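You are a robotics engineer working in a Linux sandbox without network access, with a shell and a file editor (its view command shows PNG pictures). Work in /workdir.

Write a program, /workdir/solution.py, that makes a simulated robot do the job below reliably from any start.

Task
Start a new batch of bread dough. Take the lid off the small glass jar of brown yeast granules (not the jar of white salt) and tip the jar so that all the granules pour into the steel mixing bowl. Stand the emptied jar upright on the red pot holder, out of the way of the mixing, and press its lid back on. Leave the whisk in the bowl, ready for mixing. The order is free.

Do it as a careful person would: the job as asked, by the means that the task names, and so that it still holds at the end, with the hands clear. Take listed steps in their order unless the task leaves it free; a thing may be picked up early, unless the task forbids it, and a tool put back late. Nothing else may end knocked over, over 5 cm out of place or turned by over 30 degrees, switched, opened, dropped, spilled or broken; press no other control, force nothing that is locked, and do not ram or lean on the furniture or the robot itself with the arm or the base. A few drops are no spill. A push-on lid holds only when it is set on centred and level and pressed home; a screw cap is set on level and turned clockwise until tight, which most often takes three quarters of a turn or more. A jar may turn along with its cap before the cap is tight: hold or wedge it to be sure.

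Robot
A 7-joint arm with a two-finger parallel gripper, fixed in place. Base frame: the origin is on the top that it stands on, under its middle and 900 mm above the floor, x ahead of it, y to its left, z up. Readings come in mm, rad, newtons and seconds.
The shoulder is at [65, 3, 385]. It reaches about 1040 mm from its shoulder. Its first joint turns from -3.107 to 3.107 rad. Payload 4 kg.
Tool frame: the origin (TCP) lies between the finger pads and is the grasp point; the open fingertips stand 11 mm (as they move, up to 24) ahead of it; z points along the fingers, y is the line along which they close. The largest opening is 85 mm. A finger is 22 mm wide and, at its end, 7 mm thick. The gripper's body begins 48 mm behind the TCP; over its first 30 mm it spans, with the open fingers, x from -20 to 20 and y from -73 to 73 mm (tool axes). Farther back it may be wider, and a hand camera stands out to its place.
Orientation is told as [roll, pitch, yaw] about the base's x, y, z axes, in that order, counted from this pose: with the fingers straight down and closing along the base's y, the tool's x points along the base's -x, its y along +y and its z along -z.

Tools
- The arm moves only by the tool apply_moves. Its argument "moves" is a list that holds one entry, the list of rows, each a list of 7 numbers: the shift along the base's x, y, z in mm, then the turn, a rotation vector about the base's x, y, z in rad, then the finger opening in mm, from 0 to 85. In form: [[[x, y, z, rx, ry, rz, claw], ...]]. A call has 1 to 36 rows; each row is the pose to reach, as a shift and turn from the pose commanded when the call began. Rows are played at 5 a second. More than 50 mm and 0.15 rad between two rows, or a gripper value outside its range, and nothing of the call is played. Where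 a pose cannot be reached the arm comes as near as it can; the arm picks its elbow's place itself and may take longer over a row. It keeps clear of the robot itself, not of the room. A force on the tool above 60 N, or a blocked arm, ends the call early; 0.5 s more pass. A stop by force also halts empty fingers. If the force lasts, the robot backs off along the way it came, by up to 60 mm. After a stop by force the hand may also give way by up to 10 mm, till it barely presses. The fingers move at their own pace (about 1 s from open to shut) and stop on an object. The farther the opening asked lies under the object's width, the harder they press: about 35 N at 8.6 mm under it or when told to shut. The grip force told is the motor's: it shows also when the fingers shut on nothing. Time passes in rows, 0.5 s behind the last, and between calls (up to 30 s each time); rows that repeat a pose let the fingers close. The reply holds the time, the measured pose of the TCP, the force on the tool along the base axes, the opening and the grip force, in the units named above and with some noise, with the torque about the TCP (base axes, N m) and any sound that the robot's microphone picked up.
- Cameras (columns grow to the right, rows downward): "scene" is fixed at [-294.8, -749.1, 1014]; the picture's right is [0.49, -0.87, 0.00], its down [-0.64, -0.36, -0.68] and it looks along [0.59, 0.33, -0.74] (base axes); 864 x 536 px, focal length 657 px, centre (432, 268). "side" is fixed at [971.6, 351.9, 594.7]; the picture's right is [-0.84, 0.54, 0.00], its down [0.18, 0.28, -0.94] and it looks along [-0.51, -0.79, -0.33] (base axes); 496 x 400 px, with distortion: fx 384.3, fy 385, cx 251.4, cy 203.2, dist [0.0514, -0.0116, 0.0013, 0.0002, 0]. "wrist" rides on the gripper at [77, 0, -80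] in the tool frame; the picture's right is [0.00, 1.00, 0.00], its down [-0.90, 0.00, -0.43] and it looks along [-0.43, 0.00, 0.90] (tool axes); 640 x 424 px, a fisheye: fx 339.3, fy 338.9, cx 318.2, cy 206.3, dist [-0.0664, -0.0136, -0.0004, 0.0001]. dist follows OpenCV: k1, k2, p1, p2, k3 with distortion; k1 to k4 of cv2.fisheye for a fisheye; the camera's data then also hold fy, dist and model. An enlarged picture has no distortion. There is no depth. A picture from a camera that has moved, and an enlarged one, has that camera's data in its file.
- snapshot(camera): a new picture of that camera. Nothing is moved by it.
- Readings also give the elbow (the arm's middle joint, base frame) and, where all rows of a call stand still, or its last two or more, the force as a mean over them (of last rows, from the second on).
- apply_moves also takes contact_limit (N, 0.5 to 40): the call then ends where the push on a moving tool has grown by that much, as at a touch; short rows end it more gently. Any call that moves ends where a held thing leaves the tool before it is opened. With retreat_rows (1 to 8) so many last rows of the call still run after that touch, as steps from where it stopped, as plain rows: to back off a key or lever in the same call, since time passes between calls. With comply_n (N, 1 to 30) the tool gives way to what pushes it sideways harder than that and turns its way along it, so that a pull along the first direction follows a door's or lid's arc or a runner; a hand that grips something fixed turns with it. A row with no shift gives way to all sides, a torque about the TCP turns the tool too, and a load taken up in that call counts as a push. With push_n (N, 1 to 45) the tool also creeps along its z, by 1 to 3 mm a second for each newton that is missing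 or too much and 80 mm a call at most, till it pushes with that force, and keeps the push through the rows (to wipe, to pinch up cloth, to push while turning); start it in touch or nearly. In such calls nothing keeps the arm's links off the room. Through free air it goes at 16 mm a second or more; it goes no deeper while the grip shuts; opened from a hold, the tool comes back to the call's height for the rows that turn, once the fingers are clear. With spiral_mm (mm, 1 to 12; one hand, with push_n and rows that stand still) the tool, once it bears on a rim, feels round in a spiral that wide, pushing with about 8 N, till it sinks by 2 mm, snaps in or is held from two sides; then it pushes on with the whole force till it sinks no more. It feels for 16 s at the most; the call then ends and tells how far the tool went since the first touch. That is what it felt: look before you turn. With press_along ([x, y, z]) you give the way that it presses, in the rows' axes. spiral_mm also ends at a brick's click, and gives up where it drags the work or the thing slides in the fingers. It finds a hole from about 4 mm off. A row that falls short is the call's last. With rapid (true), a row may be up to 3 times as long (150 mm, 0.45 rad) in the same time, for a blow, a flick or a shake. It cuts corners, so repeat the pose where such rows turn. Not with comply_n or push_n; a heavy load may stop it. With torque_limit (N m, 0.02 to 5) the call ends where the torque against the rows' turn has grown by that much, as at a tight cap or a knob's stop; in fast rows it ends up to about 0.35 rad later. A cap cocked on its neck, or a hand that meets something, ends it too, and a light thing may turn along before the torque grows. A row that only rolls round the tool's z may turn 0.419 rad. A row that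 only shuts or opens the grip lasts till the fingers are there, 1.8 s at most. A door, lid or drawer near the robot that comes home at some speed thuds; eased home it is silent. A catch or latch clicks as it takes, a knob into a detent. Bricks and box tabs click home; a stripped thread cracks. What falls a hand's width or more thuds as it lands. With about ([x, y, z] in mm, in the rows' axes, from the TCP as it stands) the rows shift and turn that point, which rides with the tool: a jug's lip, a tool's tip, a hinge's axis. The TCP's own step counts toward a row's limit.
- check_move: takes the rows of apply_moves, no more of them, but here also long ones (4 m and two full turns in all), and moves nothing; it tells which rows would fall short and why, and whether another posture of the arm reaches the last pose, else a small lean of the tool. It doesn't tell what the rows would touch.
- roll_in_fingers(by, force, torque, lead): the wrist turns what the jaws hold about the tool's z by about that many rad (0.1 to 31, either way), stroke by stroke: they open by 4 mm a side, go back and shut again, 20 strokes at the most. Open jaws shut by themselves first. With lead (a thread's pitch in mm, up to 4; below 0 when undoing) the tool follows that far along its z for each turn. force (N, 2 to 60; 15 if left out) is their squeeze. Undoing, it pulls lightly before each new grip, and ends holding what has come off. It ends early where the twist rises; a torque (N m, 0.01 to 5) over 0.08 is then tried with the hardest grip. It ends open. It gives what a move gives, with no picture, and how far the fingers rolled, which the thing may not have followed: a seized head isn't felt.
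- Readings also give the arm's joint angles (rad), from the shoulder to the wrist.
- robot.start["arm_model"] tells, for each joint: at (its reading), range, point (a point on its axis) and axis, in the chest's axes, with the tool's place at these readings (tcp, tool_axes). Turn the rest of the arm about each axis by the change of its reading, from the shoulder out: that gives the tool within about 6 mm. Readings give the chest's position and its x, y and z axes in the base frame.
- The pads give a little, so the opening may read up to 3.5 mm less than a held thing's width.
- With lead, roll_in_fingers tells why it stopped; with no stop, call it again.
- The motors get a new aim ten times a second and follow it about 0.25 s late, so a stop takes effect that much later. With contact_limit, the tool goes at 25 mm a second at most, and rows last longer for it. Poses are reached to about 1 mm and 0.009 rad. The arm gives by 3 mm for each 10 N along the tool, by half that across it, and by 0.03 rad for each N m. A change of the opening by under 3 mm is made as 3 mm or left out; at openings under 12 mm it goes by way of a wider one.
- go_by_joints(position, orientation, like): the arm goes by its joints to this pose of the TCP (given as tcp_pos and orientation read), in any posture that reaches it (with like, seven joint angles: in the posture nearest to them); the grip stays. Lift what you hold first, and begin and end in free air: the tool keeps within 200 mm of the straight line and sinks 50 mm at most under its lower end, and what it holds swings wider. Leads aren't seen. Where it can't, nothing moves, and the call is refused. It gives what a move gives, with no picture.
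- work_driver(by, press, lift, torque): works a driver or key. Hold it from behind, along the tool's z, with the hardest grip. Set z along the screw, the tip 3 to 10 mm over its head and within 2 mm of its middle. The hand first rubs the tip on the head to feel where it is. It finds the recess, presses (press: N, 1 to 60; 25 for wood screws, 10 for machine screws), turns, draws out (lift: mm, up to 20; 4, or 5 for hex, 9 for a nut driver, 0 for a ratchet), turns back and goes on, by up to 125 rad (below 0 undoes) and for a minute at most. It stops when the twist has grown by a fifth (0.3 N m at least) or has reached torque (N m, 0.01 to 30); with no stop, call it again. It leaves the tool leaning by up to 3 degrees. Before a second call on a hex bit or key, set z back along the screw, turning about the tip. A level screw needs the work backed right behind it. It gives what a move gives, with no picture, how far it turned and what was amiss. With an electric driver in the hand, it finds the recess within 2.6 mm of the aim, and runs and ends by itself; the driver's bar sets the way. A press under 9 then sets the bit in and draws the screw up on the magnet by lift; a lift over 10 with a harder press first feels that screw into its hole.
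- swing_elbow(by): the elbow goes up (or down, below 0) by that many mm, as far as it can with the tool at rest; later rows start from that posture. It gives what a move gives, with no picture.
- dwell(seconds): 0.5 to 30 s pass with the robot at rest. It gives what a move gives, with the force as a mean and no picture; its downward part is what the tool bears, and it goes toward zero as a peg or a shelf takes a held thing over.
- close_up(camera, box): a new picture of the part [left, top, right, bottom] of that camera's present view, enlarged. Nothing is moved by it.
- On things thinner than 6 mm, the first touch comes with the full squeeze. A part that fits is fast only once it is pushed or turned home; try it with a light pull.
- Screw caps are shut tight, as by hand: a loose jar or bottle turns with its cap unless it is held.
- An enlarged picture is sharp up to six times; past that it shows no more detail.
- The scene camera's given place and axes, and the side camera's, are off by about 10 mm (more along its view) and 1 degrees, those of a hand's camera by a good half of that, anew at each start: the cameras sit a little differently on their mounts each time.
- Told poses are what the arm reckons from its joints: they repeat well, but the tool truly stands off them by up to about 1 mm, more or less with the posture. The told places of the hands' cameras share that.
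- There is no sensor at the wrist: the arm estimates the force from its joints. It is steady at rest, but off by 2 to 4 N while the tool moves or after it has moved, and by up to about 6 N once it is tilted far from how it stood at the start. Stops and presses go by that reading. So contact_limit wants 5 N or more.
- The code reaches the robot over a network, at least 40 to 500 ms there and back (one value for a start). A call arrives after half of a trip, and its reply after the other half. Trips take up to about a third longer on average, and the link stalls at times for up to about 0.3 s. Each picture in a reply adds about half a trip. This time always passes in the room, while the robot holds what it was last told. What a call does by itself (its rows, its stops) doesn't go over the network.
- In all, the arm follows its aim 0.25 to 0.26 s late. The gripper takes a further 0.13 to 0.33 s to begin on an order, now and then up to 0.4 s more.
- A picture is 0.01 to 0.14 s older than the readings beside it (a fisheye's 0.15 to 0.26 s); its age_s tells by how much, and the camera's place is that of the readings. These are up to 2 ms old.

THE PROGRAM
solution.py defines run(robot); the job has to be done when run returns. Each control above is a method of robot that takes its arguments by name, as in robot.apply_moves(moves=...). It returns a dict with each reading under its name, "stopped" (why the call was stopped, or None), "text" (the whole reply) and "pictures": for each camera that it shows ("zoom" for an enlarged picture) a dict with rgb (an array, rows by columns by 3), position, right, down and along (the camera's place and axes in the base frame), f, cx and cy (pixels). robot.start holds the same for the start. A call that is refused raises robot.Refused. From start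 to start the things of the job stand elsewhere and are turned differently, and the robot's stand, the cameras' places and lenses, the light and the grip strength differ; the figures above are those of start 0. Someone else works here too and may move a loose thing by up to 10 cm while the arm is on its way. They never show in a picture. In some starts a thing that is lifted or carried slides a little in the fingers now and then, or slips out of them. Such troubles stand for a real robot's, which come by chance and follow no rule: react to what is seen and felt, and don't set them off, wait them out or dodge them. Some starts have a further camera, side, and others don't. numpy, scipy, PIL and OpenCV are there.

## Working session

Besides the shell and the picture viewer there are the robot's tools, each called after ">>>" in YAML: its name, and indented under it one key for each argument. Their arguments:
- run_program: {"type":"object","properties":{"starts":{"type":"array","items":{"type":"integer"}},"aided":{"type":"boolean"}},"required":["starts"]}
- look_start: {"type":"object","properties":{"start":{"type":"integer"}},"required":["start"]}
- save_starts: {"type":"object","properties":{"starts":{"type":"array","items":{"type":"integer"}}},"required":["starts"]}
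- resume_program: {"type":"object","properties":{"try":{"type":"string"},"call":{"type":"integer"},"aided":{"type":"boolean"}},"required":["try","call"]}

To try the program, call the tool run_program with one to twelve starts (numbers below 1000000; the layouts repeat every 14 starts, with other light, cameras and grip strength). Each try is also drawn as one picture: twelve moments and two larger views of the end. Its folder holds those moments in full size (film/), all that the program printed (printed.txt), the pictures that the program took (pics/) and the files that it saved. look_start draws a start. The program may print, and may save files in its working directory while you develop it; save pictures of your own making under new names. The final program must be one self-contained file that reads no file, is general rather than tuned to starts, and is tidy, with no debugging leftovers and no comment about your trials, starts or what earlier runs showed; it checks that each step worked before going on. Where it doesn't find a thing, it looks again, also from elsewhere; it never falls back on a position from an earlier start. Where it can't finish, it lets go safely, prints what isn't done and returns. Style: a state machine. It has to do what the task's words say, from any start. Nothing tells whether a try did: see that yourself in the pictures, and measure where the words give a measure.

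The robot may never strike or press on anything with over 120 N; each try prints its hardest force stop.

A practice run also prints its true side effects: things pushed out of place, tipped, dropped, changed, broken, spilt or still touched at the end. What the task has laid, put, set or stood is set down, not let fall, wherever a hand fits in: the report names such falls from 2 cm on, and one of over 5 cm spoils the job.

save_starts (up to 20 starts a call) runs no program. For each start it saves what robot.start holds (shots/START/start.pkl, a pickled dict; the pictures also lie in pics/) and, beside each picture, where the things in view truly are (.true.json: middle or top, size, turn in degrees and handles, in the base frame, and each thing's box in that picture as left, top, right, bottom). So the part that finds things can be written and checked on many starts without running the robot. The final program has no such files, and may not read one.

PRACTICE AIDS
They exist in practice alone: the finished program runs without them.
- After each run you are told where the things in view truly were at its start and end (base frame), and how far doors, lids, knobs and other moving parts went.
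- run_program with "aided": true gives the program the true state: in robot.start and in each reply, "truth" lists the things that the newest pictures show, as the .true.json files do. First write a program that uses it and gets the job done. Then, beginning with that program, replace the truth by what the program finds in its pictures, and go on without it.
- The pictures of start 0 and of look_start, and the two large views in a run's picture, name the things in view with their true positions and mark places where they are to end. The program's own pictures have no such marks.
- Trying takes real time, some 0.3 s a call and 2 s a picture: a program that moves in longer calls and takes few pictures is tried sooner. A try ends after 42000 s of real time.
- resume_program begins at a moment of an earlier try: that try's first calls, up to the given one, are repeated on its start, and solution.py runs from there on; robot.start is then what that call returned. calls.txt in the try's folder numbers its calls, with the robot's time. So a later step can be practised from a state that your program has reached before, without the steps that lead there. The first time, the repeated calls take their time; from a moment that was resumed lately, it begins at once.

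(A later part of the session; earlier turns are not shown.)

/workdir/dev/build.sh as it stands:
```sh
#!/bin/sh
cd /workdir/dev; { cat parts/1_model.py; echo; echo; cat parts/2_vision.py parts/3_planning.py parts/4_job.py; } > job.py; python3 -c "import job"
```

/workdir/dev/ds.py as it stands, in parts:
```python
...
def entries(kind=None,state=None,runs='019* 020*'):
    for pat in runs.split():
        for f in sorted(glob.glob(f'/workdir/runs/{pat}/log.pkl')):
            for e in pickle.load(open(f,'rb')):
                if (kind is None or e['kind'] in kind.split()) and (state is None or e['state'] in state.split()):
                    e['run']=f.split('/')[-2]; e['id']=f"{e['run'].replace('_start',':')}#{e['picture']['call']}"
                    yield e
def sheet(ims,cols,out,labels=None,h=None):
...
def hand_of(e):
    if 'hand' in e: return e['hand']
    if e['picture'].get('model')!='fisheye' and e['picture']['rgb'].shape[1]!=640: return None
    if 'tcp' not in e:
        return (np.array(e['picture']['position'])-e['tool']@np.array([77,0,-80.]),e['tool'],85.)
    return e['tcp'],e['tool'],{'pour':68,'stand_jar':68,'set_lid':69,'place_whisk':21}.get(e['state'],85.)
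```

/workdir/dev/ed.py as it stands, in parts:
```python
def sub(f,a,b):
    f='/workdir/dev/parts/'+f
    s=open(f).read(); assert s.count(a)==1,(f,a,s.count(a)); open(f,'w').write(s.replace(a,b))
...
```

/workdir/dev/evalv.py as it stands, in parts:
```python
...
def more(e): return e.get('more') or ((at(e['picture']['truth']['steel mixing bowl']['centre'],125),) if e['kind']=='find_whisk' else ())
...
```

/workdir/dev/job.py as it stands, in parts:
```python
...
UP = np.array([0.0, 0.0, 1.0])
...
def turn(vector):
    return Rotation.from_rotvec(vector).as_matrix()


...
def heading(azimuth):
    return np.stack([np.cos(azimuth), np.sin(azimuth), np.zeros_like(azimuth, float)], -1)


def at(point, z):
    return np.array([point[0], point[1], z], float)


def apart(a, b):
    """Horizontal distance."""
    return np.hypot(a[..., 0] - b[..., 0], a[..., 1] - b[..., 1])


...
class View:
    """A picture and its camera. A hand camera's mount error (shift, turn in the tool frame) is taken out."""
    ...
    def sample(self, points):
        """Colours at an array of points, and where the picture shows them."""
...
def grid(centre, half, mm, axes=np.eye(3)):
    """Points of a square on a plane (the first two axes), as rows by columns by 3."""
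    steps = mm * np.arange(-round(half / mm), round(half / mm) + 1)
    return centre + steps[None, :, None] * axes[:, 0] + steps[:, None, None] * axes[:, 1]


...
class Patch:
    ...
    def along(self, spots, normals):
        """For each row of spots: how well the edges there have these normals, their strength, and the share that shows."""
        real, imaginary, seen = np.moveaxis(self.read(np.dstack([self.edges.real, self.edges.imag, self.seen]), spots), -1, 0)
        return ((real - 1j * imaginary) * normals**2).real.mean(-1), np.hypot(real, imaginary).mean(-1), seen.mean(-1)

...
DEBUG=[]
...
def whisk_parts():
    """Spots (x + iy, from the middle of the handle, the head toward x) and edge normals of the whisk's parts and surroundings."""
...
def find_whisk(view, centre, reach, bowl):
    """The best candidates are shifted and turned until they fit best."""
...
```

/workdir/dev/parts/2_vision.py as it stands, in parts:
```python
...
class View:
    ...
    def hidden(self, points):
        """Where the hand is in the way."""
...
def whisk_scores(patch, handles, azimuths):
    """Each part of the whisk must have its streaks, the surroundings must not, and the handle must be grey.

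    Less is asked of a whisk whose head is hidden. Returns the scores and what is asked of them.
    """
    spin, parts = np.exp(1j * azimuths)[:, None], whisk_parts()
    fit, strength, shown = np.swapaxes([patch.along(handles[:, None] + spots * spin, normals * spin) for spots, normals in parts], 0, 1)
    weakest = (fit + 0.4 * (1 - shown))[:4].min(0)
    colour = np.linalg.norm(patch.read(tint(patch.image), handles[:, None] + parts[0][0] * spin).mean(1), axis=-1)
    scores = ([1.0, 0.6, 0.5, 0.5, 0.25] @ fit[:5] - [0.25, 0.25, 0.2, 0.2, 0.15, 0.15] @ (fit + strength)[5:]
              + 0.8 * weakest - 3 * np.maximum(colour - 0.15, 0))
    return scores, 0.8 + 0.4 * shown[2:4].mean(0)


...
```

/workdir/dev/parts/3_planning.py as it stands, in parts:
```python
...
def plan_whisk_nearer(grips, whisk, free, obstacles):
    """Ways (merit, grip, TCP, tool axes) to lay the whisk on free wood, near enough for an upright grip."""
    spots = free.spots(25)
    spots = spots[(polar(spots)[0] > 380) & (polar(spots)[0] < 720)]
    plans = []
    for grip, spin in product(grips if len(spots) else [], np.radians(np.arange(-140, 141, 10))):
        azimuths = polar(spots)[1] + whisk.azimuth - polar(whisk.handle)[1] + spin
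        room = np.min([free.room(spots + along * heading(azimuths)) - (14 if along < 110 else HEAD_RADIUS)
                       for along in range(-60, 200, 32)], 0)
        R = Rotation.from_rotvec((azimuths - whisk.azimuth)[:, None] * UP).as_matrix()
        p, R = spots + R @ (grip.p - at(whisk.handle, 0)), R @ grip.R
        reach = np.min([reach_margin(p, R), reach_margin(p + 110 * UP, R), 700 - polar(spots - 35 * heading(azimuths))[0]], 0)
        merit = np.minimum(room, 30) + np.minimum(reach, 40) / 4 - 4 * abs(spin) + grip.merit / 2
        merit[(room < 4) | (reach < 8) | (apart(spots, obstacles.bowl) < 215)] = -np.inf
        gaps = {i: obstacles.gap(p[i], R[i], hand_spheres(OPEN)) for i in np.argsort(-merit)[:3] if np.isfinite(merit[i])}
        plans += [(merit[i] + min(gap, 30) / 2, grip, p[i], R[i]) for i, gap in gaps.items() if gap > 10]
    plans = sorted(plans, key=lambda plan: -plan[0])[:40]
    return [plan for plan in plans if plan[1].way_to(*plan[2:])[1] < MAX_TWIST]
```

```bash
cd /workdir; sed -n 331,640p dev/parts/4_job.py
```

```text
        scene = self.scene_view()
        for thing in (self.bowl, self.pad):
            if self.search(thing, scene):
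                self.azimuth = polar(thing.place)[1]
                break
        missing = [self.closed_jar, self.bowl, self.pad]
        for view in self.wide_views():
            missing = [thing for thing in missing if not self.search(thing, view)]
            if not missing:
                self.azimuth = polar(self.closed_jar.place)[1]
                return "calibrate"
        raise Trouble("not to be seen: " + ", ".join(thing.name for thing in missing))

    def calibrate(self):
        """A slanting look shows what the jar holds. Its lid, seen in several ways, shows how the camera really sits."""
        self.locate(self.closed_jar, SIDE_GRIP)
        lid = self.seen_at(self.closed_jar)
        measures = []
        for distance, tilt, swing in ((200, 0.75, 0), (200, LOOK_DOWN, -1.2), (380, LOOK_DOWN, 0), (200, LOOK_DOWN, 1.2)):
            aim = lid + distance * np.tan(tilt - LOOK_DOWN) * heading(self.azimuth)
            view = self.enlarged(self.look(aim, distance, tilt, swing=swing), lid)
            found = find_lid(view, lid, 18.0)
            if not found:
                raise Trouble("the lid is no longer where it was")
            measures.append((view, found.place))
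        mount, misfit = fit_mount(measures, lid)
        if misfit > 2.0:
            raise Trouble(f"the views of the lid disagree by {misfit:.1f} mm")
        self.mount = mount
        return "open_jar"

    # ------------------------------------------------------------ states: opening and pouring

    def open_jar(self):
        """The jar is too light to stay down in a slow pull, so the lid is lifted quickly."""
        arm = self.arm
        self.map_counter(self.closed_jar, self.whisk)
        self.locate(self.closed_jar)
        lid = self.seen_at(self.closed_jar)
        length, lean = self.FLICKS[self.flicks % len(self.FLICKS)]
        tilt = np.clip((polar(lid)[0] - FLICK_RADIUS) / HAND, -0.1, 0.55) + lean
        _, R = upright_hand(lid, tilt, self.obstacles())
        p = lid - 7 * UP - 12 * R[:, 2]
        arm.come_over(p + 70 * UP, R)
        arm.straight(p + 26 * UP, R, hold=2)
        self.last_look(self.closed_jar, 4.0)
        if arm.lower(p, R, 8) > 4:
            raise Trouble("the fingers met something above the lid's edge")
        arm.take(self.lid)
        self.jar.place = lid
        self.flicks += 1
        arm.straight(arm.p + length * UP, step=150.0, hold=2, rapid=True)
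        if "pop" not in arm.sounds:
            raise Trouble("the lid has not come off")
        return "park_lid"

    def park_lid(self):
        arm = self.arm
        tilt = np.arcsin(arm.taken_at[1][2, 0])
        if self.failures["park_lid"]:
            self.map_counter(self.jar, self.whisk)
        spot, azimuth = plan_parking(self.free, self.jar.place, tilt, self.obstacles(self.jar, self.whisk), arm.azimuth)
        R = hand_axes(azimuth, tilt)
        p = at(spot, LID_HEIGHT - 7) - 12 * R[:, 2]
        arm.go(at(p, 190), R)
        arm.straight(p + 18 * UP, R, step=25.0)
        if arm.lower(p - 5 * UP, R, 6) > 18:
            raise Trouble("something lies where the lid was to go")
        arm.let_go()
        self.lid.place = spot
        return "grip_jar"

    def inspect_jar(self):
        """After trouble with the lid: is it on the jar or off it?"""
        top = self.seen_at(self.closed_jar)
        view = self.look(top, 260)
        if self.spot(self.closed_jar, view, top) or not self.spot(self.jar, view, top - LID_FLANGE * UP):
            return "open_jar"
        self.spot(self.lid, view, at(top, LID_HEIGHT), 200.0)
        return "grip_jar"

    def seek_jar(self):
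        """After trouble with the open jar: it may stand or lie anywhere near where it last was."""
        last = self.jar.place
        for distance, outward in ((280, 0), (280, -130), (280, 130), (400, 0)):
            aim = last + outward * heading(polar(last)[1])
            view = self.look(at(aim, JAR_HEIGHT), distance, swing=0.4 * self.failures["seek_jar"])
            for thing, state in ((self.jar, "grip_jar"), (self.lying_jar, "right_jar")):
                if self.spot(thing, view, at(aim, thing.top), 180.0):
                    return state
        raise Trouble("the open jar is not to be seen")

    def right_jar(self):
        arm = self.arm
        self.jar.place = self.lying_jar.place
        self.map_counter(self.lid, self.whisk)
        self.locate(self.lying_jar)
        poses, stands = plan_righting(self.seen_at(self.lying_jar), self.lying_jar.azimuth, self.free,
                                      self.obstacles(self.lid, self.whisk))
        (p, R), (goal, goal_axes) = poses[0], poses[-1]
        arm.come_over(p + 110 * UP, R, poses[::3])
        arm.straight(p + 60 * UP, R, step=25.0)
        if arm.lower(p, R, 8) > 5:
            raise Trouble("the fingers met something above the jar's side")
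        arm.take(self.jar)
        arm.play(poses[1:-1])
        arm.lower(goal - 12 * UP, goal_axes, 6)
        arm.let_go()
        self.jar.place = self.lying_jar.place = goal
        return "grip_jar" if stands else "right_jar"

    def grip_jar(self):
        arm = self.arm
        self.locate(self.jar)
        foot = self.seen_at(self.jar) - JAR_HEIGHT * UP
        azimuth, R = upright_hand(foot + 40 * UP, SIDE_GRIP, self.obstacles(self.lid, self.whisk))
        p = foot + 39 * UP - 2 * R[:, 2]
        arm.come_over(p + 125 * UP - 25 * heading(azimuth), R)
        arm.straight(p + 58 * UP - 20 * heading(azimuth), R, hold=2)
        self.last_look(self.jar, 7.0)
        if arm.lower(p, R, 8) > 5:
            raise Trouble("the fingers met something above the jar's side")
        arm.take(self.jar)
        self.jar_in_hand = R.T @ (foot - arm.p), R.T
        self.done.discard("stood")
        return "stand_jar" if "poured" in self.done else "pour"

    def pour(self):
        arm = self.arm
        self.locate(self.bowl, SIDE_GRIP)
        poses = plan_pour(self.bowl.place, *self.jar_in_hand)
        start, upright = poses[0]
        arm.go(at(self.bowl.place - 100 * heading(polar(start)[1]), TRAVEL_HEIGHT), upright)
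        self.last_look(self.bowl, 15.0, must_show=False)
        arm.straight(at(start, max(start[2], TRAVEL_HEIGHT)), upright, step=25.0)
        arm.straight(start, upright, step=5.0, hold=2, contact_limit=12)
        self.last_look(self.bowl, 15.0, must_show=False)
        try:
            arm.play(poses[1:], hold=6)
        finally:
            if arm.held:
                reached = np.argmin([np.linalg.norm(turn_between(arm.R, R)) for _, R in poses])
                arm.play(poses[reached::-2] + poses[:1])
        self.done.add("poured")
        return "stand_jar"

    # ------------------------------------------------------------ states: putting the jar away

    def stand_jar(self):
        arm = self.arm
        self.locate(self.pad, SIDE_GRIP, plan_upright(at(self.pad.place, 52), SIDE_GRIP, self.obstacles())[0], ahead=30.0)
        spot, azimuth = plan_standing(self.pad.place, self.obstacles(self.lid), arm.azimuth)
        R = hand_axes(azimuth, SIDE_GRIP)
        p = spot - R @ self.jar_in_hand[0]
        arm.go(at(p, 200), R)
        arm.straight(p + (JAR_SLIDE + 12) * UP, R, step=25.0, hold=2)
        self.last_look(self.pad, 25.0)
        if arm.lower(p - 16 * UP, R, 6) > JAR_SLIDE + 22:
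            raise Trouble("something lies on the pot holder")
        arm.let_go()
        self.jar.place = spot
        return "check_jar"

    def check_jar(self):
        view = self.locate(self.jar)
        self.spot(self.pad, view, self.seen_at(self.pad))
        rim = self.seen_at(self.jar)
        if not self.on_pad(rim, JAR_RADIUS):
            print("The jar stands beside the pot holder or on its edge.")
            return "grip_jar"
        self.done.add("stood")
        if granules_left(self.enlarged(view, rim), rim):
            print("There are still granules in the jar.")
            self.done.discard("poured")
            if self.visits["pour"] < 3:
                return "grip_jar"
        return "fetch_lid"

    def fetch_lid(self):
        arm = self.arm
        self.locate(self.lid)
        top = self.seen_at(self.lid)
        azimuth, R = upright_hand(top + 8 * UP, LOOK_DOWN, self.obstacles(self.jar, self.whisk))
        p = top + (tip_drop(R, 2 * LID_RADIUS) - LID_FLANGE + 2.5) * UP - heading(azimuth)
        arm.go(at(p, 160), R)
        arm.straight(p + 22 * UP, R, step=25.0, hold=2)
        self.last_look(self.lid, 4.0)
        if arm.lower(p, R, 8) > 4:
            raise Trouble("the fingers met something above the lid's edge")
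        arm.take(self.lid)
        self.lid_in_hand = R.T @ (top - arm.p)
        return "set_lid"

    def set_lid(self):
        arm = self.arm
        azimuth, R = upright_hand(at(self.jar.place, 110), LOOK_DOWN, self.obstacles(), arm.azimuth)
        view = self.locate(self.jar, azimuth=azimuth, ahead=55.0)
        rim = self.seen_at(self.jar)
        self.spot(self.jar, self.enlarged(view, rim), rim, 8.0)
        found = find_lid(view, arm.p + arm.R @ self.lid_in_hand, 12.0)
        if not found:
            arm.put_back()
            raise Trouble("the lid has shifted in the fingers")
        p = self.seen_at(self.jar) + LID_FLANGE * UP - R @ arm.R.T @ (found.place - arm.p)
        arm.go(p + 50 * UP, R)
        arm.straight(p + 18 * UP, R, step=12.0, hold=2)
        arm.sounds = ""
        if arm.lower(p - 12 * UP, R, 8) > 18:
            raise Trouble("the lid rests on the jar's rim")
        if not arm.reply["stopped"]:
            raise Trouble("the jar is not under the lid")
        arm.let_go()
        return "inspect_lid"

    def inspect_lid(self):
        """Is the lid in the jar's mouth?"""
        top = self.seen_at(self.jar) + LID_FLANGE * UP
        found = find_lid(self.look(top, 200), top, 130.0)
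        if not found:
            return "fetch_lid"
        self.lid.place = found.place
        return "press_lid"

    def press_lid(self):
        arm = self.arm
        _, R = upright_hand(at(self.lid.place, 125), LOOK_DOWN, self.obstacles(), arm.azimuth)
        p = at(self.lid.place, self.seen_at(self.jar)[2] + LID_FLANGE + tip_drop(R, SHUT))
        arm.go(p + 35 * UP, R)
        arm.fingers(SHUT)
        arm.straight(p + 10 * UP, R)
        arm.lower(p - 18 * UP, R, 28 if self.failures["press_lid"] == 0 else 40)
        arm.straight(p + 40 * UP, R, step=15.0)
        arm.fingers(OPEN)
        if "snap" not in arm.sounds:
            raise Trouble("the lid has not snapped in")
        self.done.add("closed")
        return "pick_whisk"

    # ------------------------------------------------------------ states: the whisk

    def pick_whisk(self):
        arm = self.arm
        self.map_counter(self.jar, self.lid)
        self.locate(self.bowl)
        self.locate(self.whisk, ahead=50.0)
        whisk, obstacles = self.lying_whisk(), self.obstacles(self.jar)
        grips = whisk_grips(whisk, obstacles, self.blocked_grips)
        state, plans = "place_whisk", [plan for grip in grips if (plan := plan_whisk_in_bowl(grip, obstacles))]
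        if not plans:
            state, plans = "lay_whisk_nearer", plan_whisk_nearer(grips[:10], whisk, self.free, obstacles)
        if not plans:
            self.whisk.place = None
            raise Trouble("there is no way to take the whisk to the bowl")
        _, grip, *self.whisk_goal = sorted(plans, key=lambda plan: -plan[0])[self.failures[state] // 2 % len(plans)]
        arm.go(lifted(grip.p, grip.R, 160), grip.R, like=grip.way_to(*self.whisk_goal)[0])
        self.feel_toward(grip, 40)
        self.last_look(self.whisk, 7.0)
        arm.fingers(WHISK_OPENING)
        self.feel_toward(grip, 0)
        arm.take(self.whisk)
        return state

    def feel_toward(self, grip, above):
        """The whisk may lie close to things that the program does not know."""
        if self.arm.lower(grip.p + above * UP, grip.R, 8) > 5:
            self.blocked_grips.append(grip)
            raise Trouble("the hand met something beside the whisk")

    def lay_whisk_nearer(self):
        """A far bowl is reached only with an upright grip, which the arm manages only close by."""
        arm = self.arm
        p, R = self.whisk_goal
        arm.go(lifted(p, R, 160), R)
        arm.straight(p + 20 * UP, R, step=25.0)
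        if arm.lower(p - 2 * UP, R, 6) > 20:
            raise Trouble("something lies where the whisk was to go")
        arm.let_go()
        arm.rise(165)
        arm.fingers(OPEN)
        self.whisk.place = p
        return "pick_whisk"

    def place_whisk(self):
        arm = self.arm
        p, R = self.whisk_goal
        arm.go(lifted(p, R, p[2] + WHISK_LIFT), R, over=p[2] + WHISK_LIFT)
        above = arm.p
        arm.straight(above + shift_to_see(self.wrist_view(), self.seen_at(self.bowl)), R, hold=2)
        self.last_look(self.bowl, 15.0, must_show=False)
        arm.straight(above, R)
        arm.straight(p + 110 * UP, R, step=20.0)
        arm.straight(p + 30 * UP, R, step=15.0)
        if arm.lower(p, R, 7) > 20:
            raise Trouble("the whisk or the hand met something above the bowl")
        arm.fingers(WHISK_OPENING)
        arm.straight(arm.p + 10 * UP - 40 * R[:, 2], step=10.0)
        arm.rise(300)
        arm.fingers(OPEN)
        return "check_whisk"

    def check_whisk(self):
        if not whisk_in_bowl(self.locate(self.bowl), self.seen_at(self.bowl)):
            raise Trouble("the whisk is not seen in the bowl")
        self.done.add("whisk")
        return "finish"


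def run(robot):
    Job(robot).run()
```

```bash
cd /workdir; cat dev/aided.py; cat dev/evalv.py; cat dev/ds.py; cat dev/tr.py; cat dev/ed.py; ls runs
```

```text
# practice wrapper: finders answered from the truth, every look logged
import sys,pickle,os,time
sys.path.insert(0,'/workdir/dev')
import importlib, job as J
importlib.reload(J)
import numpy as np
np.set_printoptions(precision=1,suppress=True,linewidth=170)
USE_TRUTH=False
TOPPLE=0
LYING_TRUTH=False
MISPLACE=0.0
PRESET=None
PUSH=0
class Spy:
    def __init__(s,r): s.r=r; s.start=r.start; s.Refused=r.Refused; s.T={t['name']:t for t in r.start.get('truth',[])}; s.n=0
    def __getattr__(s,k):
        f=getattr(s.r,k)
        def g(**kw):
            s.n+=1
            r=f(**kw)
            if r.get('pictures'):
                for t in r.get('truth',[]): s.T[t['name']]=t
                for p in r['pictures'].values(): p['truth']=dict(s.T); p['fresh']=[t['name'] for t in r.get('truth',[])]; p['call']=s.n
            elif r['stopped'] or 'heard' in r['text']:
                st=r['stopped'] or ''; h=' '.join(x for x in r['text'].split('\n') if 'heard' in x); print(f"[{s.n} z{r['tcp_pos'][2]} {h}]",end=' ') if 'as much as was asked' in st or not st else print('\n  !!',s.n,k,r['tcp_pos'],r['contact_force'],r['opening'],st[:160],h)
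            return r
        return g
def lid_top(T):
    j=T['dried yeast jar']['centre']
    if 'lid' in T: c=T['lid']['centre']; return np.array([c[0],c[1],c[2]+13.])
    return np.array([j[0],j[1],90.])
def run(robot):
    spy=Spy(robot); log=[]; known={'az':0.,'n':0}
    def true(kind,T,centre,reach):
        if kind=='find_pad': t=T['pot holder']; return J.Sighting(J.at(t['centre'],12),np.radians(t['yaw']))
        if kind=='find_lying_jar':
            t=T['dried yeast jar']; return J.Sighting(J.at(t['centre'],34.3),known['az']) if t['tilt']>45 else None
        if kind=='find_open_jar' and T['dried yeast jar']['tilt']>45: return None
        if kind=='find_bowl': return J.Sighting(J.at(T['steel mixing bowl']['centre'],125))
        if kind=='find_whisk':
            t=T['whisk']; a=np.radians(t['yaw']); return J.Sighting(np.array(t['handles'][0])+70*J.heading(a),a)
        if kind in('find_lid','find_closed_jar'):
            p=lid_top(T) if kind=='find_lid' or 'pop' in job.arm.sounds else J.at(T['dried yeast jar']['centre'],90)
            return J.Sighting(p) if abs(p[2]-centre[2])<14 else None
        c=T['dried yeast jar']['centre']; return J.Sighting(J.at(c,c[2]+37))
    def patch(kind):
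        real=getattr(J,kind)
        def f(view,centre,reach,*more):
            T=view.picture['truth']; t=true(kind,T,centre,reach)
            log.append(dict(kind=kind,state=job.state,picture=view.picture,hand=view.hand,centre=centre,reach=reach,true=t and (t.place,t.azimuth),tcp=job.arm.p,mount=job.mount,more=more))
            if USE_TRUTH or (LYING_TRUTH and kind=='find_lying_jar'): return t
            r=real(view,centre,reach,*more)
            if (r is None)!=(t is None) and not (kind=='find_pad' and job.state in('open_jar','pick_whisk')) and reach!=80 or (r and t and reach!=45 and J.apart(r.place,t.place)>(30 if view.doubt and reach<200 else 3.5 if reach<200 and kind not in('find_pad','find_bowl','find_whisk') else (22 if reach<200 else 65))): print('\n   DIFF',view.picture['call'],job.state,kind,reach,r and r.place,t and t.place)
            return r
        setattr(J,kind,f)
    for k in 'find_pad find_bowl find_lid find_closed_jar find_open_jar find_whisk find_lying_jar'.split(): patch(k)
    def patch2(kind,answer):
        real=getattr(J,kind)
        def f(view,*a):
            log.append(dict(kind=kind,state=job.state,picture=view.picture,hand=view.hand,args=a,mount=job.mount)); return answer(view.picture['truth']) if USE_TRUTH else real(view,*a)
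        setattr(J,kind,f)
    patch2('granules_left',lambda T:False); patch2('whisk_in_bowl',lambda T:T['whisk']['centre'][2]>50)
    job=J.Job(spy)
    rng=np.random.default_rng(int(robot.start['tcp_pos'][0]*10+robot.start['tcp_pos'][2]*1000))
    if PRESET:
        job.state=PRESET['state']; job.mount=np.array(PRESET['mount'])/[1,1,1,57.3,57.3,57.3]; job.done=set(PRESET['done'].split())
        for k,p in PRESET['places'].items(): getattr(job,k).place=J.at(p,getattr(job,k).top)
        job.azimuth=J.polar(job.closed_jar.place)[1]; job.arm.sounds='pop'
    real_pour,real_plan=job.pour,J.plan_righting
    def plan(jar,mouth,*a):
        poses,stands=real_plan(jar,mouth,*a)
        known['next']=mouth+J.turn_between(poses[0][1],poses[-1][1])[2]; known['stands']=stands
        print('stands' if stands else 'turns',end=' ')
        return poses,stands
    J.plan_righting=plan
    real_right=job.right_jar
    def right():
        r=real_right(); known['az']=known['next']; return r
    job.right_jar=right
    def pour():
        if known['n']>=TOPPLE: return real_pour()
        known['n']+=1; arm=job.arm; c=job.jar.place; radial=J.polar(c)[1]; a0=arm.azimuth
        az=rng.uniform(-2.6,2.6); c=J.at(J.SHOULDER+min(J.polar(c)[0],680)*J.heading(radial),0)
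        arm.straight(arm.p+60*J.UP); arm.straight(J.at(c,110),J.hand_axes(radial,0.0))
        arm.play([(J.at(c,110),J.hand_axes(radial+az*t,0.0)) for t in np.linspace(0,1,28)])
        arm.lower(J.at(c,45),arm.R,6); arm.let_go(); known['az']=radial+az; job.jar.place=c+rng.uniform(-60,60,3); print(f'laid {np.degrees(az):.0f}',end=' ')
        job.visits.clear(); arm.rise()
        return 'seek_jar'
    job.pour=pour
    real_locate=job.locate; faked=set()
    def locate(thing,*a,**k):
        v=real_locate(thing,*a,**k); key=(job.state,thing.name)
        if key not in faked and job.state in('open_jar','grip_jar','pour','stand_jar','fetch_lid','pick_whisk'):
            faked.add(key)
            if rng.random()<MISPLACE:
                d=rng.uniform(20,100)*J.heading(rng.uniform(0,6.3)); thing.place=thing.place+d; print(f'<{thing.name} {d[:2]}>',end=' ')
        return v
    job.locate=locate
    def wrap(name):
        f=getattr(job,name)
        def g():
            print(name[:9],end=' ')
            return f()
        setattr(job,name,g)
    for name in job.AFTER_TROUBLE: wrap(name)
    if PUSH:
        arm=job.arm; r,az=J.polar(np.array(spy.T['steel mixing bowl']['centre'])); R=J.hand_axes(az,0.8); P=lambda d,z:J.at(J.SHOULDER+d*J.heading(az),z)
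        arm.go(P(r-170,200),R); arm.fingers(0.); arm.straight(P(r-150,80),R); arm.straight(P(PUSH-130,80),R,step=4.,hold=2); arm.straight(P(r-150,90),R); arm.rise(); arm.fingers(85.)
    try: job.run()
    finally: pickle.dump(log,open('log.pkl','wb')); print('mount',job.mount*[1,1,1,57.3,57.3,57.3])
from ds import *
from job import *
import job, time, collections
M=pickle.load(open('/tmp/mounts.pkl','rb'))
def view_of(e):
    if np.abs(e['mount']).max()>0.5: return View(e['picture'],hand_of(e),e['mount'])
    raw=e['state'] in('survey','calibrate') or hand_of(e) is None
    return View(e['picture'],hand_of(e),np.zeros(6) if raw else M[e['run']])
def more(e): return e.get('more') or ((at(e['picture']['truth']['steel mixing bowl']['centre'],125),) if e['kind']=='find_whisk' else ())
def evaluate(kind,runs=ALL,tol=3,state=None,fn=None,extra=None):
    S=collections.defaultdict(list); bad=[]
    for e in entries(kind,state,runs):
        v=view_of(e); job.DEBUG.clear(); t0=time.time(); r=(fn or getattr(job,kind))(v,e['centre'],e['reach'],*more(e)); dt=time.time()-t0
        sc=100*job.DEBUG[0][0] if job.DEBUG and np.ndim(job.DEBUG[0][0])==0 else 0
        t=e['true']; key=(e['state'],e['reach'],'scene' if v.hand is None else int(round((v.origin[2]-e['centre'][2])/50)*50))
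        if r is None or t is None:
            S[key].append((np.nan,)*3+(dt,sc) if (r is None)!=(t is None) else (0,0,0,dt,sc))
            if (r is None)!=(t is None): bad.append((e,v,r,list(job.DEBUG)))
            continue
        d=apart(r.place,t[0]); per=np.pi/2 if kind=='find_pad' else 2*np.pi
        S[key].append((d,r.place[2]-t[0][2],np.degrees((r.azimuth-t[1]+per/2)%per-per/2),dt,sc))
        if d>(tol if not v.doubt else 30): bad.append((e,v,r,list(job.DEBUG)))
    for k,a in sorted(S.items(),key=str):
        a=np.array(a); ok=a[~np.isnan(a[:,0])]
        print(k,'n',len(a),'miss',len(a)-len(ok),*(('xy',np.percentile(ok[:,0],[50,90,100]),'z',np.percentile(ok[:,1],[0,50,100]),'az',np.percentile(ok[:,2],[0,50,100])) if len(ok) else ()),'t',round(a[:,3].max(),1),'score',np.percentile(a[:,4],[0,10,50]))
    for e,v,r,D in bad[:14]: print('  BAD',e['id'],e['state'],r and r.place,e['true'] and e['true'][0],*[np.hstack([x*100 if np.ndim(x)==0 else x for x in d]) for d in D[:1]])
    return bad
def show(bad,out='/tmp/v/a.png',cols=4,h=300):
    ims=[]
    for e,v,r,D in bad:
        im=np.ascontiguousarray(e['picture']['rgb']).copy()
        for p,c in ((r and r.place,(255,0,255)),(e['true'] and e['true'][0],(0,255,0))):
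            if p is not None: cv2.drawMarker(im,tuple(int(x) for x in v.pixels(p)),c,0,14,1)
        ims.append(im)
    sheet(ims,cols,out,[b[0]['id'] for b in bad],h)
def scores(kind,runs=ALL,state=None,tol=10):
    S=collections.defaultdict(list)
    for e in entries(kind,state,runs):
        v=view_of(e); job.DEBUG.clear(); r=getattr(job,kind)(v,e['centre'],e['reach'])
        key=(e['state'],e['reach'],'scene' if v.hand is None else int(round((v.origin[2]-e['centre'][2])/50)*50))
        S[key].append(job.DEBUG[0][0] if job.DEBUG else 0)
    for k,a in sorted(S.items(),key=str): print(k,np.round(np.percentile(a,[0,10,50,100])*100))
import pickle,glob,numpy as np,cv2,sys
sys.path.insert(0,'/workdir/dev')
np.set_printoptions(precision=1,suppress=True,linewidth=170)
def entries(kind=None,state=None,runs='019* 020*'):
    for pat in runs.split():
        for f in sorted(glob.glob(f'/workdir/runs/{pat}/log.pkl')):
            for e in pickle.load(open(f,'rb')):
                if (kind is None or e['kind'] in kind.split()) and (state is None or e['state'] in state.split()):
                    e['run']=f.split('/')[-2]; e['id']=f"{e['run'].replace('_start',':')}#{e['picture']['call']}"
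                    yield e
def sheet(ims,cols,out,labels=None,h=None):
    tiles=[]
    for i,im in enumerate(ims):
        im=np.clip(im,0,255).astype(np.uint8)
        if im.ndim==2: im=np.dstack([im]*3)
        if h: s=h/im.shape[0]; im=cv2.resize(im,None,fx=s,fy=s,interpolation=cv2.INTER_AREA if s<1 else cv2.INTER_CUBIC)
        im=np.ascontiguousarray(im)
        if labels: cv2.putText(im,labels[i],(3,12),0,0.4,(0,255,0),1)
        tiles.append(im)
    H=max(t.shape[0] for t in tiles); tiles=[np.pad(t,((0,H-t.shape[0]),(0,0),(0,0))) for t in tiles]
    rows=[np.hstack(tiles[i:i+cols]) for i in range(0,len(tiles),cols)]; W=max(r.shape[1] for r in rows)
    cv2.imwrite(out,np.vstack([np.pad(r,((0,0),(0,W-r.shape[1]),(0,0))) for r in rows])[...,::-1])
ALL='019* 020* 024* 027* 028*'
def hand_of(e):
    if 'hand' in e: return e['hand']
    if e['picture'].get('model')!='fisheye' and e['picture']['rgb'].shape[1]!=640: return None
    if 'tcp' not in e:
        return (np.array(e['picture']['position'])-e['tool']@np.array([77,0,-80.]),e['tool'],85.)
    return e['tcp'],e['tool'],{'pour':68,'stand_jar':68,'set_lid':69,'place_whisk':21}.get(e['state'],85.)
import sys,pickle,numpy as np
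np.set_printoptions(precision=1,suppress=True,linewidth=170)
log=pickle.load(open(f'/workdir/runs/{sys.argv[1]}/log.pkl','rb')); last=None
for e in log:
    p=e['picture']
    if p['call']==last: continue
    last=p['call']; T=p['truth']
    if len(sys.argv)>2 and not int(sys.argv[2])<=last<=int(sys.argv[3]): continue
    print(last,e['state'],e.get('tcp'),*[f"{n[-5:]}{T[n]['centre']}t{T[n]['tilt']}y{T[n]['yaw']:.0f}" for n in ('dried yeast jar','lid','whisk','steel mixing bowl') if n in p['fresh']])
def sub(f,a,b):
    f='/workdir/dev/parts/'+f
    s=open(f).read(); assert s.count(a)==1,(f,a,s.count(a)); open(f,'w').write(s.replace(a,b))
def between(f,a,b,new):
    f='/workdir/dev/parts/'+f
    s=open(f).read(); assert s.count(a)==1,(f,a,s.count(a)); i=s.index(a); j=s.index(b,i+1) if b else len(s); open(f,'w').write(s[:i]+new+s[j:])
002_start7
003_start4
004_start12
004_start4
004_start8
005_start4
006_start12
006_start4
007_start0
007_start1
007_start12
007_start2
007_start4
007_start5
007_start8
007_start9
008_start4
009_start5
010_start4
011_start4
012_start4
013_start8
014_start5
015_start5
016_start2
016_start7
017_start7
018_start1
018_start4
018_start8
019_start4
020_start100
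020_start101
020_start103
020_start104
020_start105
020_start106
020_start107
020_start108
020_start110
020_start111
020_start98
020_start99
021_start100
022_start104
023_start105
024_start100
024_start102
024_start104
024_start105
024_start109
024_start110
024_start111
024_start98
025_start102
026_start105
027_start100
027_start104
027_start105
027_start107
027_start108
027_start110
027_start111
027_start112
027_start99
028_start100
028_start104
028_start105
028_start110
028_start111
028_start99
029_start113
029_start114
029_start115
029_start116
030_start117
030_start118
030_start119
030_start120
030_start121
030_start122
030_start123
030_start124
030_start125
030_start126
031_start127
031_start128
031_start131
031_start134
032_start129
032_start133
032_start135
032_start136
032_start139
032_start140
033_start141
033_start142
033_start143
033_start144
033_start145
033_start146
033_start147
034_start148
034_start149
034_start150
034_start151
034_start152
034_start153
034_start154
035_start153
036_start109149
036_start221739
036_start301818
036_start471006
036_start482734
036_start671903
036_start67216
036_start868423
037_start221739
038_start154
038_start160
038_start161
```

```bash
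cd /workdir/dev; export PYTHONPATH=.:$PYTHONPATH; ls /tmp/mounts.pkl /tmp/v 2>&1 | head -3; cat > /tmp/w1.py <<'E'
from evalv import *
rows=[]
for e in entries('find_whisk',None,'030* 031* 032* 033* 034* 035* 036* 037* 038*'):
    v=View(e['picture'],hand_of(e),e['mount'] if hand_of(e) else np.zeros(6)); job.DEBUG.clear()
    r=find_whisk(v,e['centre'],e['reach'],*more(e))
    t=e['true']; d=apart(r.place,t[0]) if r else np.nan
    D=job.DEBUG[0] if job.DEBUG else (0,0)
    rows.append((e['id'],e['reach'],int(v.origin[2]),D[0],D[1],d,apart(e['centre'],t[0])))
pickle.dump(rows,open('/tmp/wrows.pkl','wb'))
for reach in sorted({r[1] for r in rows}):
    R=[r for r in rows if r[1]==reach]
    good=[r[3]-r[4] for r in R if r[5]<30]
    print(reach,'n',len(R),'good',len(good),'margin',np.percentile(good,[0,5,25,50,100])*100 if good else '', 'score',np.percentile([r[3] for r in R if r[5]<30],[0,5,25,50,100])*100 if good else '')
    for r in R:
        if r[5]>=30: print('   FALSE',r[0],r[2],np.round(r[3:],2))
        elif np.isnan(r[5]) and r[6]<reach: print('   MISS',r[0],r[2],np.round(r[3:],2))
E
time python /tmp/w1.py
```

```text
/tmp/mounts.pkl

/tmp/v:
45.0 n 89 good 76 margin [ 16.3  27.2  38.3  54.8 108.5] score [ 96.3 107.2 119.8 136.2 226.8]
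   FALSE 030:126#137 188 [ 1.1  0.8 33.2  8.6]
   FALSE 032:140#218 187 [ 1.   0.8 31.1  7.4]
   FALSE 033:147#162 174 [ 1.1  0.8 30.9  7.6]
   FALSE 034:151#166 173 [ 1.   0.8 30.3  6.2]
   FALSE 038:154#146 184 [ 1.1  0.8 54.9  7.7]
   FALSE 038:154#164 185 [ 1.1  0.8 54.7  7.2]
   FALSE 038:154#195 108 [ 1.7  1.2 32.7  8.4]
   FALSE 038:160#270 138 [   1.4    1.2 1286.3 1342.2]
   FALSE 038:160#288 137 [   1.6    1.2 1262.6 1330.3]
   FALSE 038:160#353 161 [   0.8    0.8 1328.8 1342.3]
   FALSE 038:160#372 162 [   1.3    1.  1310.7 1334.6]
80.0 n 26 good 25 margin [ 62.8  74.4 110.1 126.1 163.2] score [154.2 162.1 230.1 245.3 283.2]
   FALSE 038:160#242 600 [   1.4    1.1 1345.7 1357.9]
130.0 n 140 good 112 margin [ 26.1  50.3  77.9  96.4 146.3] score [121.  170.3 197.6 216.4 264.7]
   FALSE 038:160#245 348 [   1.4    1.2 1342.1 1345.7]
   FALSE 038:160#247 347 [   1.8    1.2 1280.  1342.1]
   FALSE 038:160#249 348 [   1.4    1.2 1348.8 1280. ]
   FALSE 038:160#251 348 [   1.7    1.2 1339.4 1348.8]
   FALSE 038:160#265 347 [   1.6    1.2 1342.2 1339.4]
   FALSE 038:160#281 348 [   1.3    1.2 1347.3 1286.3]
   FALSE 038:160#283 349 [   1.8    1.2 1330.3 1347.3]
   FALSE 038:160#299 347 [   1.4    1.2 1283.9 1262.6]
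   FALSE 038:160#301 348 [   1.9    1.2 1351.8 1283.9]
   FALSE 038:160#303 348 [   1.7    1.2 1331.1 1351.8]
   FALSE 038:160#305 349 [   1.8    1.2 1341.6 1331.1]
   FALSE 038:160#320 348 [   1.7    1.2 1342.1 1341.6]
   FALSE 038:160#334 348 [   1.9    1.2 1331.3 1342.1]
   FALSE 038:160#348 348 [   1.8    1.2 1342.3 1331.3]
   FALSE 038:160#367 348 [   1.9    1.2 1334.6 1342.3]
750.0 n 24 good 18 margin [ 38.6  46.3  63.   74.5 112. ] score [143.6 156.3 174.8 192.7 231.9]
   FALSE 030:120#30 612 [  1.3   0.8  42.9 275.9]
   FALSE 031:134#30 604 [  1.4   1.1 323.9 271. ]
   FALSE 031:134#313 604 [  1.6   1.1 518.  271. ]
   FALSE 032:129#30 603 [  1.5   1.2 378.8 299.5]
   FALSE 032:129#219 603 [  1.5   1.2 376.6 299.5]
   FALSE 032:129#226 863 [  1.7   1.2 373.6 299.5]
real	1m20.880s
user	1m35.350s
sys	0m5.990s
```

```bash
cd /workdir/dev; export PYTHONPATH=.:$PYTHONPATH; cat > /tmp/w2.py <<'E'
from evalv import *
out=[]
for e in entries('find_whisk',None,'029* 030* 031* 032* 033* 034* 035* 036* 037* 038*'):
    if e['reach'] not in (80,130,45): continue
    v=View(e['picture'],hand_of(e),e['mount'] if hand_of(e) else np.zeros(6)); job.DEBUG.clear()
    r=find_whisk(v,e['centre'],e['reach'],*more(e))
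    if not r: continue
    t=e['true']; d=apart(r.place,t[0])
    im,seen=v.sample(grid(at(r.place+15*heading(r.azimuth),18),190,1.0,turn(r.azimuth*UP)))
    out.append(dict(id=e['id'],reach=e['reach'],d=d,im=im[130:251].astype(np.uint8),seen=seen[130:251],score=job.DEBUG[0],place=r.place,az=r.azimuth))
pickle.dump(out,open('/tmp/wrect.pkl','wb'))
F=[o for o in out if o['d']>100]; G=[o for o in out if o['d']<100 and o['reach']==130][::9]
sheet([o['im'] for o in F+G],4,'/tmp/v/a.png',[o['id']+f" {o['score'][0]:.1f}" for o in F+G])
E
time python /tmp/w2.py
```

```text
real	1m25.329s
user	1m30.650s
sys	0m5.522s
```

View /tmp/v/a.png

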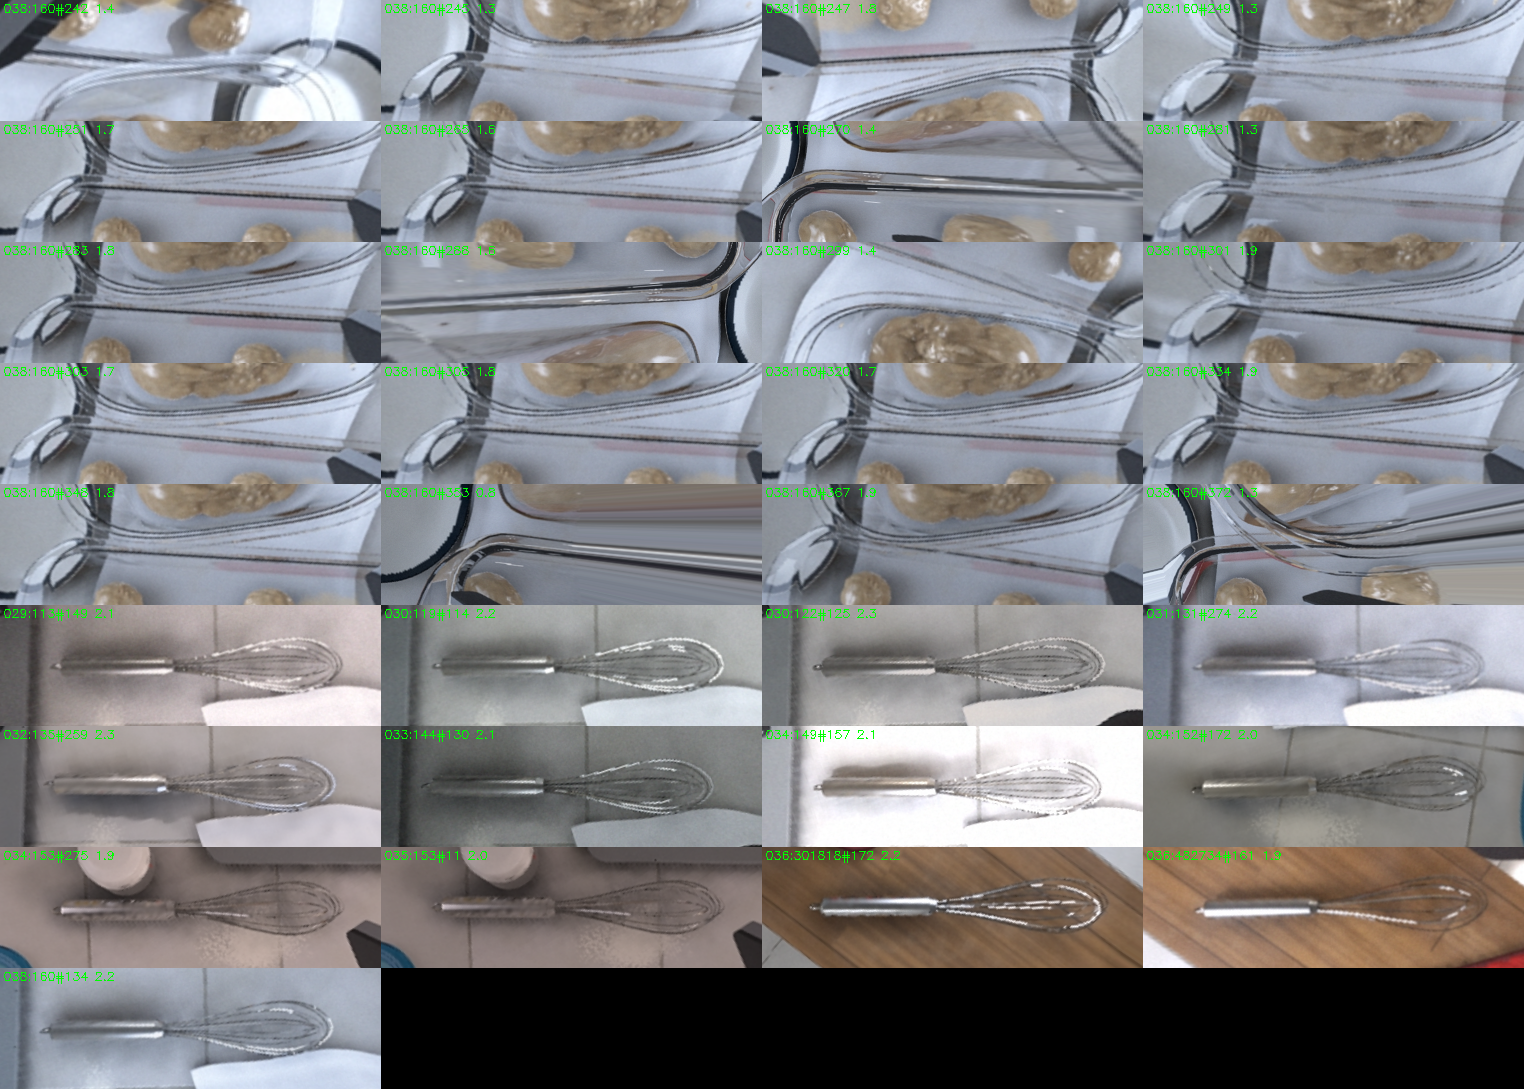

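```bash
cd /workdir/dev; export PYTHONPATH=.:$PYTHONPATH; cat > /tmp/w3.py <<'E'
from evalv import *
out=[]
real=job.whisk_scores; last={}
def spy(patch,handles,azimuths):
    s,a=real(patch,handles,azimuths); last.update(patch=patch,h=handles[s.argmax()],a=azimuths[s.argmax()]); return s,a
job.whisk_scores=spy
for e in entries('find_whisk',None,'029* 030* 031* 032* 033* 034* 035* 036* 037* 038*'):
    if e['reach'] not in (80,130): continue
    v=View(e['picture'],hand_of(e),e['mount'] if hand_of(e) else np.zeros(6)); job.DEBUG.clear()
    r=job.find_whisk(v,e['centre'],e['reach'],*more(e))
    if not r: continue
    t=e['true']; d=apart(r.place,t[0]); spin=np.exp(1j*last['a'])
    F=np.array([last['patch'].along((last['h']+s*spin)[None],(n*spin)[None]) for s,n in whisk_parts()])[...,0]
    p=last['patch']; p.image=None
    out.append(dict(id=e['id'],reach=e['reach'],d=d,F=F,score=job.DEBUG[0],h=last['h'],a=last['a'],patch=p))
pickle.dump(out,open('/tmp/wparts.pkl','wb'))
for name,S in (('true',[o for o in out if o['d']<100]),('false',[o for o in out if o['d']>100])):
    A=np.array([o['F'] for o in S]); print(name,len(S))
    for k,w in enumerate(('fit','strength','shown')): print(w); print(np.round(np.percentile(A[:,:,k],[0,5,50,95,100],axis=0)*100).astype(int))
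E
time python /tmp/w3.py
```

```text
true 141
fit
[[ 38  42   0  10   0  -7  -7 -16 -18 -75 -24]
 [ 55  47  33  48   0  -4  -5  -7 -12 -41  -8]
 [ 70  68  69  68  63   2   2   8   1 -20   1]
 [ 83  84  85  88  77  12  17  16  18  12  18]
 [ 89  92  90  91  86  18  32  19  56  42  35]]
strength
[[54 49  0 10  0  1  1  0  1  1  0]
 [63 57 38 60  0  2  2  5  3  2  0]
 [75 73 74 73 73  7  9 18 13 32  4]
 [86 86 87 91 89 27 27 37 41 50 47]
 [90 92 92 93 94 34 36 45 65 88 56]]
shown
[[100  74   0  10   0 100 100   0  23  95   0]
 [100 100  45  90   0 100 100  50 100 100   0]
 [100 100 100 100 100 100 100 100 100 100 100]
 [100 100 100 100 100 100 100 100 100 100 100]
 [100 100 100 100 100 100 100 100 100 100 100]]
false 16
fit
[[ 44  52  36  14  -5  -1  -4 -18  -2 -14  -8]
 [ 54  52  47  34  -3   2   0  -4  -1  -4  -8]
 [ 63  74  71  76   7  13  21  12  28   2  -4]
 [ 70  83  79  81  12  29  32  30  67   8  16]
 [ 71  83  81  81  12  43  35  34  68   9  22]]
strength
[[59 53 48 19  7 18  3  8  5  0  1]
 [64 55 53 48 22 24  9  8  8  0  2]
 [71 76 77 83 50 42 47 21 44 10 14]
 [79 85 84 88 63 46 59 38 83 21 39]
 [79 86 86 91 75 48 61 40 84 22 47]]
shown
[[ 80 100  95  45  56  88  43  80  20   0  12]
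 [ 95 100  97  86  57  97  78  90  80   8  21]
 [100 100 100 100 100 100 100 100 100 100  86]
 [100 100 100 100 100 100 100 100 100 100 100]
 [100 100 100 100 100 100 100 100 100 100 100]]
real	0m59.116s
user	0m57.206s
sys	0m6.606s
```

```bash
cd /workdir/dev; export PYTHONPATH=.:$PYTHONPATH; cat > /tmp/w4.py <<'E'
from evalv import *
out=pickle.load(open('/tmp/wparts.pkl','rb'))
for o in sorted(out,key=lambda o:o['F'][4,0]-0.3*o['F'][4,2])[:40]: print(o['id'],o['reach'],int(o['d']),np.round(o['F'][4]*100),np.round(o['score'],2))
E
python /tmp/w4.py
```

```text
038:160#247 130.0 1280 [ -5.  75. 100.] [1.8 1.2]
038:160#301 130.0 1351 [ -2.  54. 100.] [1.9 1.2]
038:160#367 130.0 1334 [  1.  41. 100.] [1.9 1.2]
038:160#303 130.0 1331 [ 2. 48. 98.] [1.7 1.2]
038:160#334 130.0 1331 [  3.  53. 100.] [1.9 1.2]
038:160#281 130.0 1347 [  6.  35. 100.] [1.3 1.2]
038:160#305 130.0 1341 [  7.  53. 100.] [1.8 1.2]
038:160#245 130.0 1342 [  8.  37. 100.] [1.4 1.2]
038:160#249 130.0 1348 [  8.  36. 100.] [1.4 1.2]
038:160#348 130.0 1342 [  9.  51. 100.] [1.8 1.2]
038:160#242 80.0 1345 [-3.  7. 56.] [1.4 1.1]
038:160#299 130.0 1283 [ 11.  59. 100.] [1.4 1.2]
038:160#265 130.0 1342 [ 11.  51. 100.] [1.6 1.2]
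038:160#320 130.0 1342 [ 12.  52. 100.] [1.7 1.2]
038:160#251 130.0 1339 [11. 49. 85.] [1.7 1.2]
038:160#283 130.0 1330 [ 8. 26. 57.] [1.8 1.2]
038:160#209 130.0 19 [ 26.  52. 100.] [1.9 1.2]
034:153#31 80.0 4 [14. 18. 59.] [2.1 1.1]
036:482734#133 130.0 1 [13. 25. 53.] [1.9 1.2]
032:135#230 130.0 8 [ 29.  49. 100.] [2.4 1.2]
034:148#156 130.0 8 [ 29.  51. 100.] [2.1 1.2]
034:154#191 130.0 2 [0. 0. 0.] [1.4 1. ]
033:143#31 80.0 21 [0. 0. 0.] [1.7 0.9]
033:144#31 80.0 6 [0. 0. 0.] [2.4 1.2]
034:148#31 80.0 5 [0. 0. 0.] [1.5 0.9]
034:149#31 80.0 8 [0. 0. 0.] [1.7 1. ]
034:151#31 80.0 18 [0. 0. 0.] [1.6 0.8]
036:67216#30 80.0 21 [0. 0. 0.] [2.4 1.2]
036:868423#31 80.0 16 [0. 0. 0.] [1.9 1. ]
038:154#157 130.0 7 [13. 16. 32.] [1.5 1.1]
036:671903#31 80.0 5 [22. 27. 40.] [2.5 1.1]
030:126#161 130.0 9 [ 41.  55. 100.] [2.1 1.2]
033:145#29 80.0 8 [30. 34. 51.] [2.3 1.2]
034:150#189 130.0 7 [ 44.  55. 100.] [1.8 1.2]
030:126#163 130.0 8 [ 45.  57. 100.] [2.  1.2]
034:150#31 80.0 8 [ 48.  72. 100.] [2.7 1.2]
036:471006#31 80.0 15 [28. 31. 33.] [2.6 1.2]
031:131#274 130.0 6 [ 49.  56. 100.] [2.2 1.2]
034:153#236 130.0 2 [29. 30. 31.] [1.2 0.9]
032:140#242 130.0 7 [ 49.  61. 100.] [2.2 1.2]
```

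```bash
cd /workdir/dev; export PYTHONPATH=.:$PYTHONPATH; cp -r parts parts_v4; cat > /tmp/e.py <<'E'
from ed import *
sub('2_vision.py','''    Less is asked of a whisk whose head is hidden. Returns the scores and what is asked of them.
''','''    Returns the scores and what is asked of them: less where the head is hidden, too much where it has no round end.
''')
sub('2_vision.py','''    return scores, 0.8 + 0.4 * shown[2:4].mean(0)
''','''    return scores, np.where(fit[4] < 0.18 * shown[4] - 0.01, np.inf, 0.8 + 0.4 * shown[2:4].mean(0))
''')
sub('3_planning.py','np.minimum(room, 30) + np.minimum(reach, 40) / 4 - 4 * abs(spin) + grip.merit / 2','np.minimum(room, 45) + np.minimum(reach, 40) / 4 - 4 * abs(spin) + grip.merit / 2')
E
python /tmp/e.py; cat build.sh; sh build.sh; python /tmp/w1.py
```

```text
#!/bin/sh
cd /workdir/dev; { cat parts/1_model.py; echo; echo; cat parts/2_vision.py parts/3_planning.py parts/4_job.py; } > job.py; python3 -c "import job"
45.0 n 89 good 74 margin [ 16.3  27.1  38.2  53.1 108.5] score [ 96.3 107.1 118.8 135.5 226.8]
   MISS 030:124#132 117 [2.3 inf nan 7.6]
   FALSE 030:126#137 188 [ 1.1  0.8 33.2  8.6]
   FALSE 032:140#218 187 [ 1.   0.8 31.1  7.4]
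   FALSE 033:147#162 174 [ 1.1  0.8 30.9  7.6]
   FALSE 034:151#166 173 [ 1.   0.8 30.3  6.2]
   FALSE 038:154#146 184 [ 1.1  0.8 54.9  7.7]
   FALSE 038:154#164 185 [ 1.1  0.8 54.7  7.2]
   MISS 038:154#195 108 [1.7 inf nan 8.4]
   MISS 038:160#214 104 [ 1.8  inf  nan 19.8]
   FALSE 038:160#270 138 [   1.4    1.2 1286.3 1342.2]
   FALSE 038:160#353 161 [   0.8    0.8 1328.8 1342.3]
   FALSE 038:160#372 162 [   1.3    1.  1310.7 1334.6]
80.0 n 26 good 25 margin [ 62.8  74.4 110.1 126.1 163.2] score [154.2 162.1 230.1 245.3 283.2]
130.0 n 140 good 112 margin [ 26.1  50.3  77.9  96.4 146.3] score [121.  170.3 197.6 216.4 264.7]
750.0 n 24 good 18 margin [ 38.6  46.3  63.   74.5 112. ] score [143.6 156.3 174.8 192.7 231.9]
   FALSE 030:120#30 612 [  1.3   0.8  42.9 275.9]
   MISS 031:134#30 604 [  1.4   inf   nan 271. ]
   FALSE 031:134#313 604 [  1.6   1.1 518.  271. ]
   MISS 032:129#30 603 [  1.5   inf   nan 299.5]
   FALSE 032:129#219 603 [  1.5   1.2 376.6 299.5]
   MISS 032:129#226 863 [  1.7   inf   nan 299.5]
```

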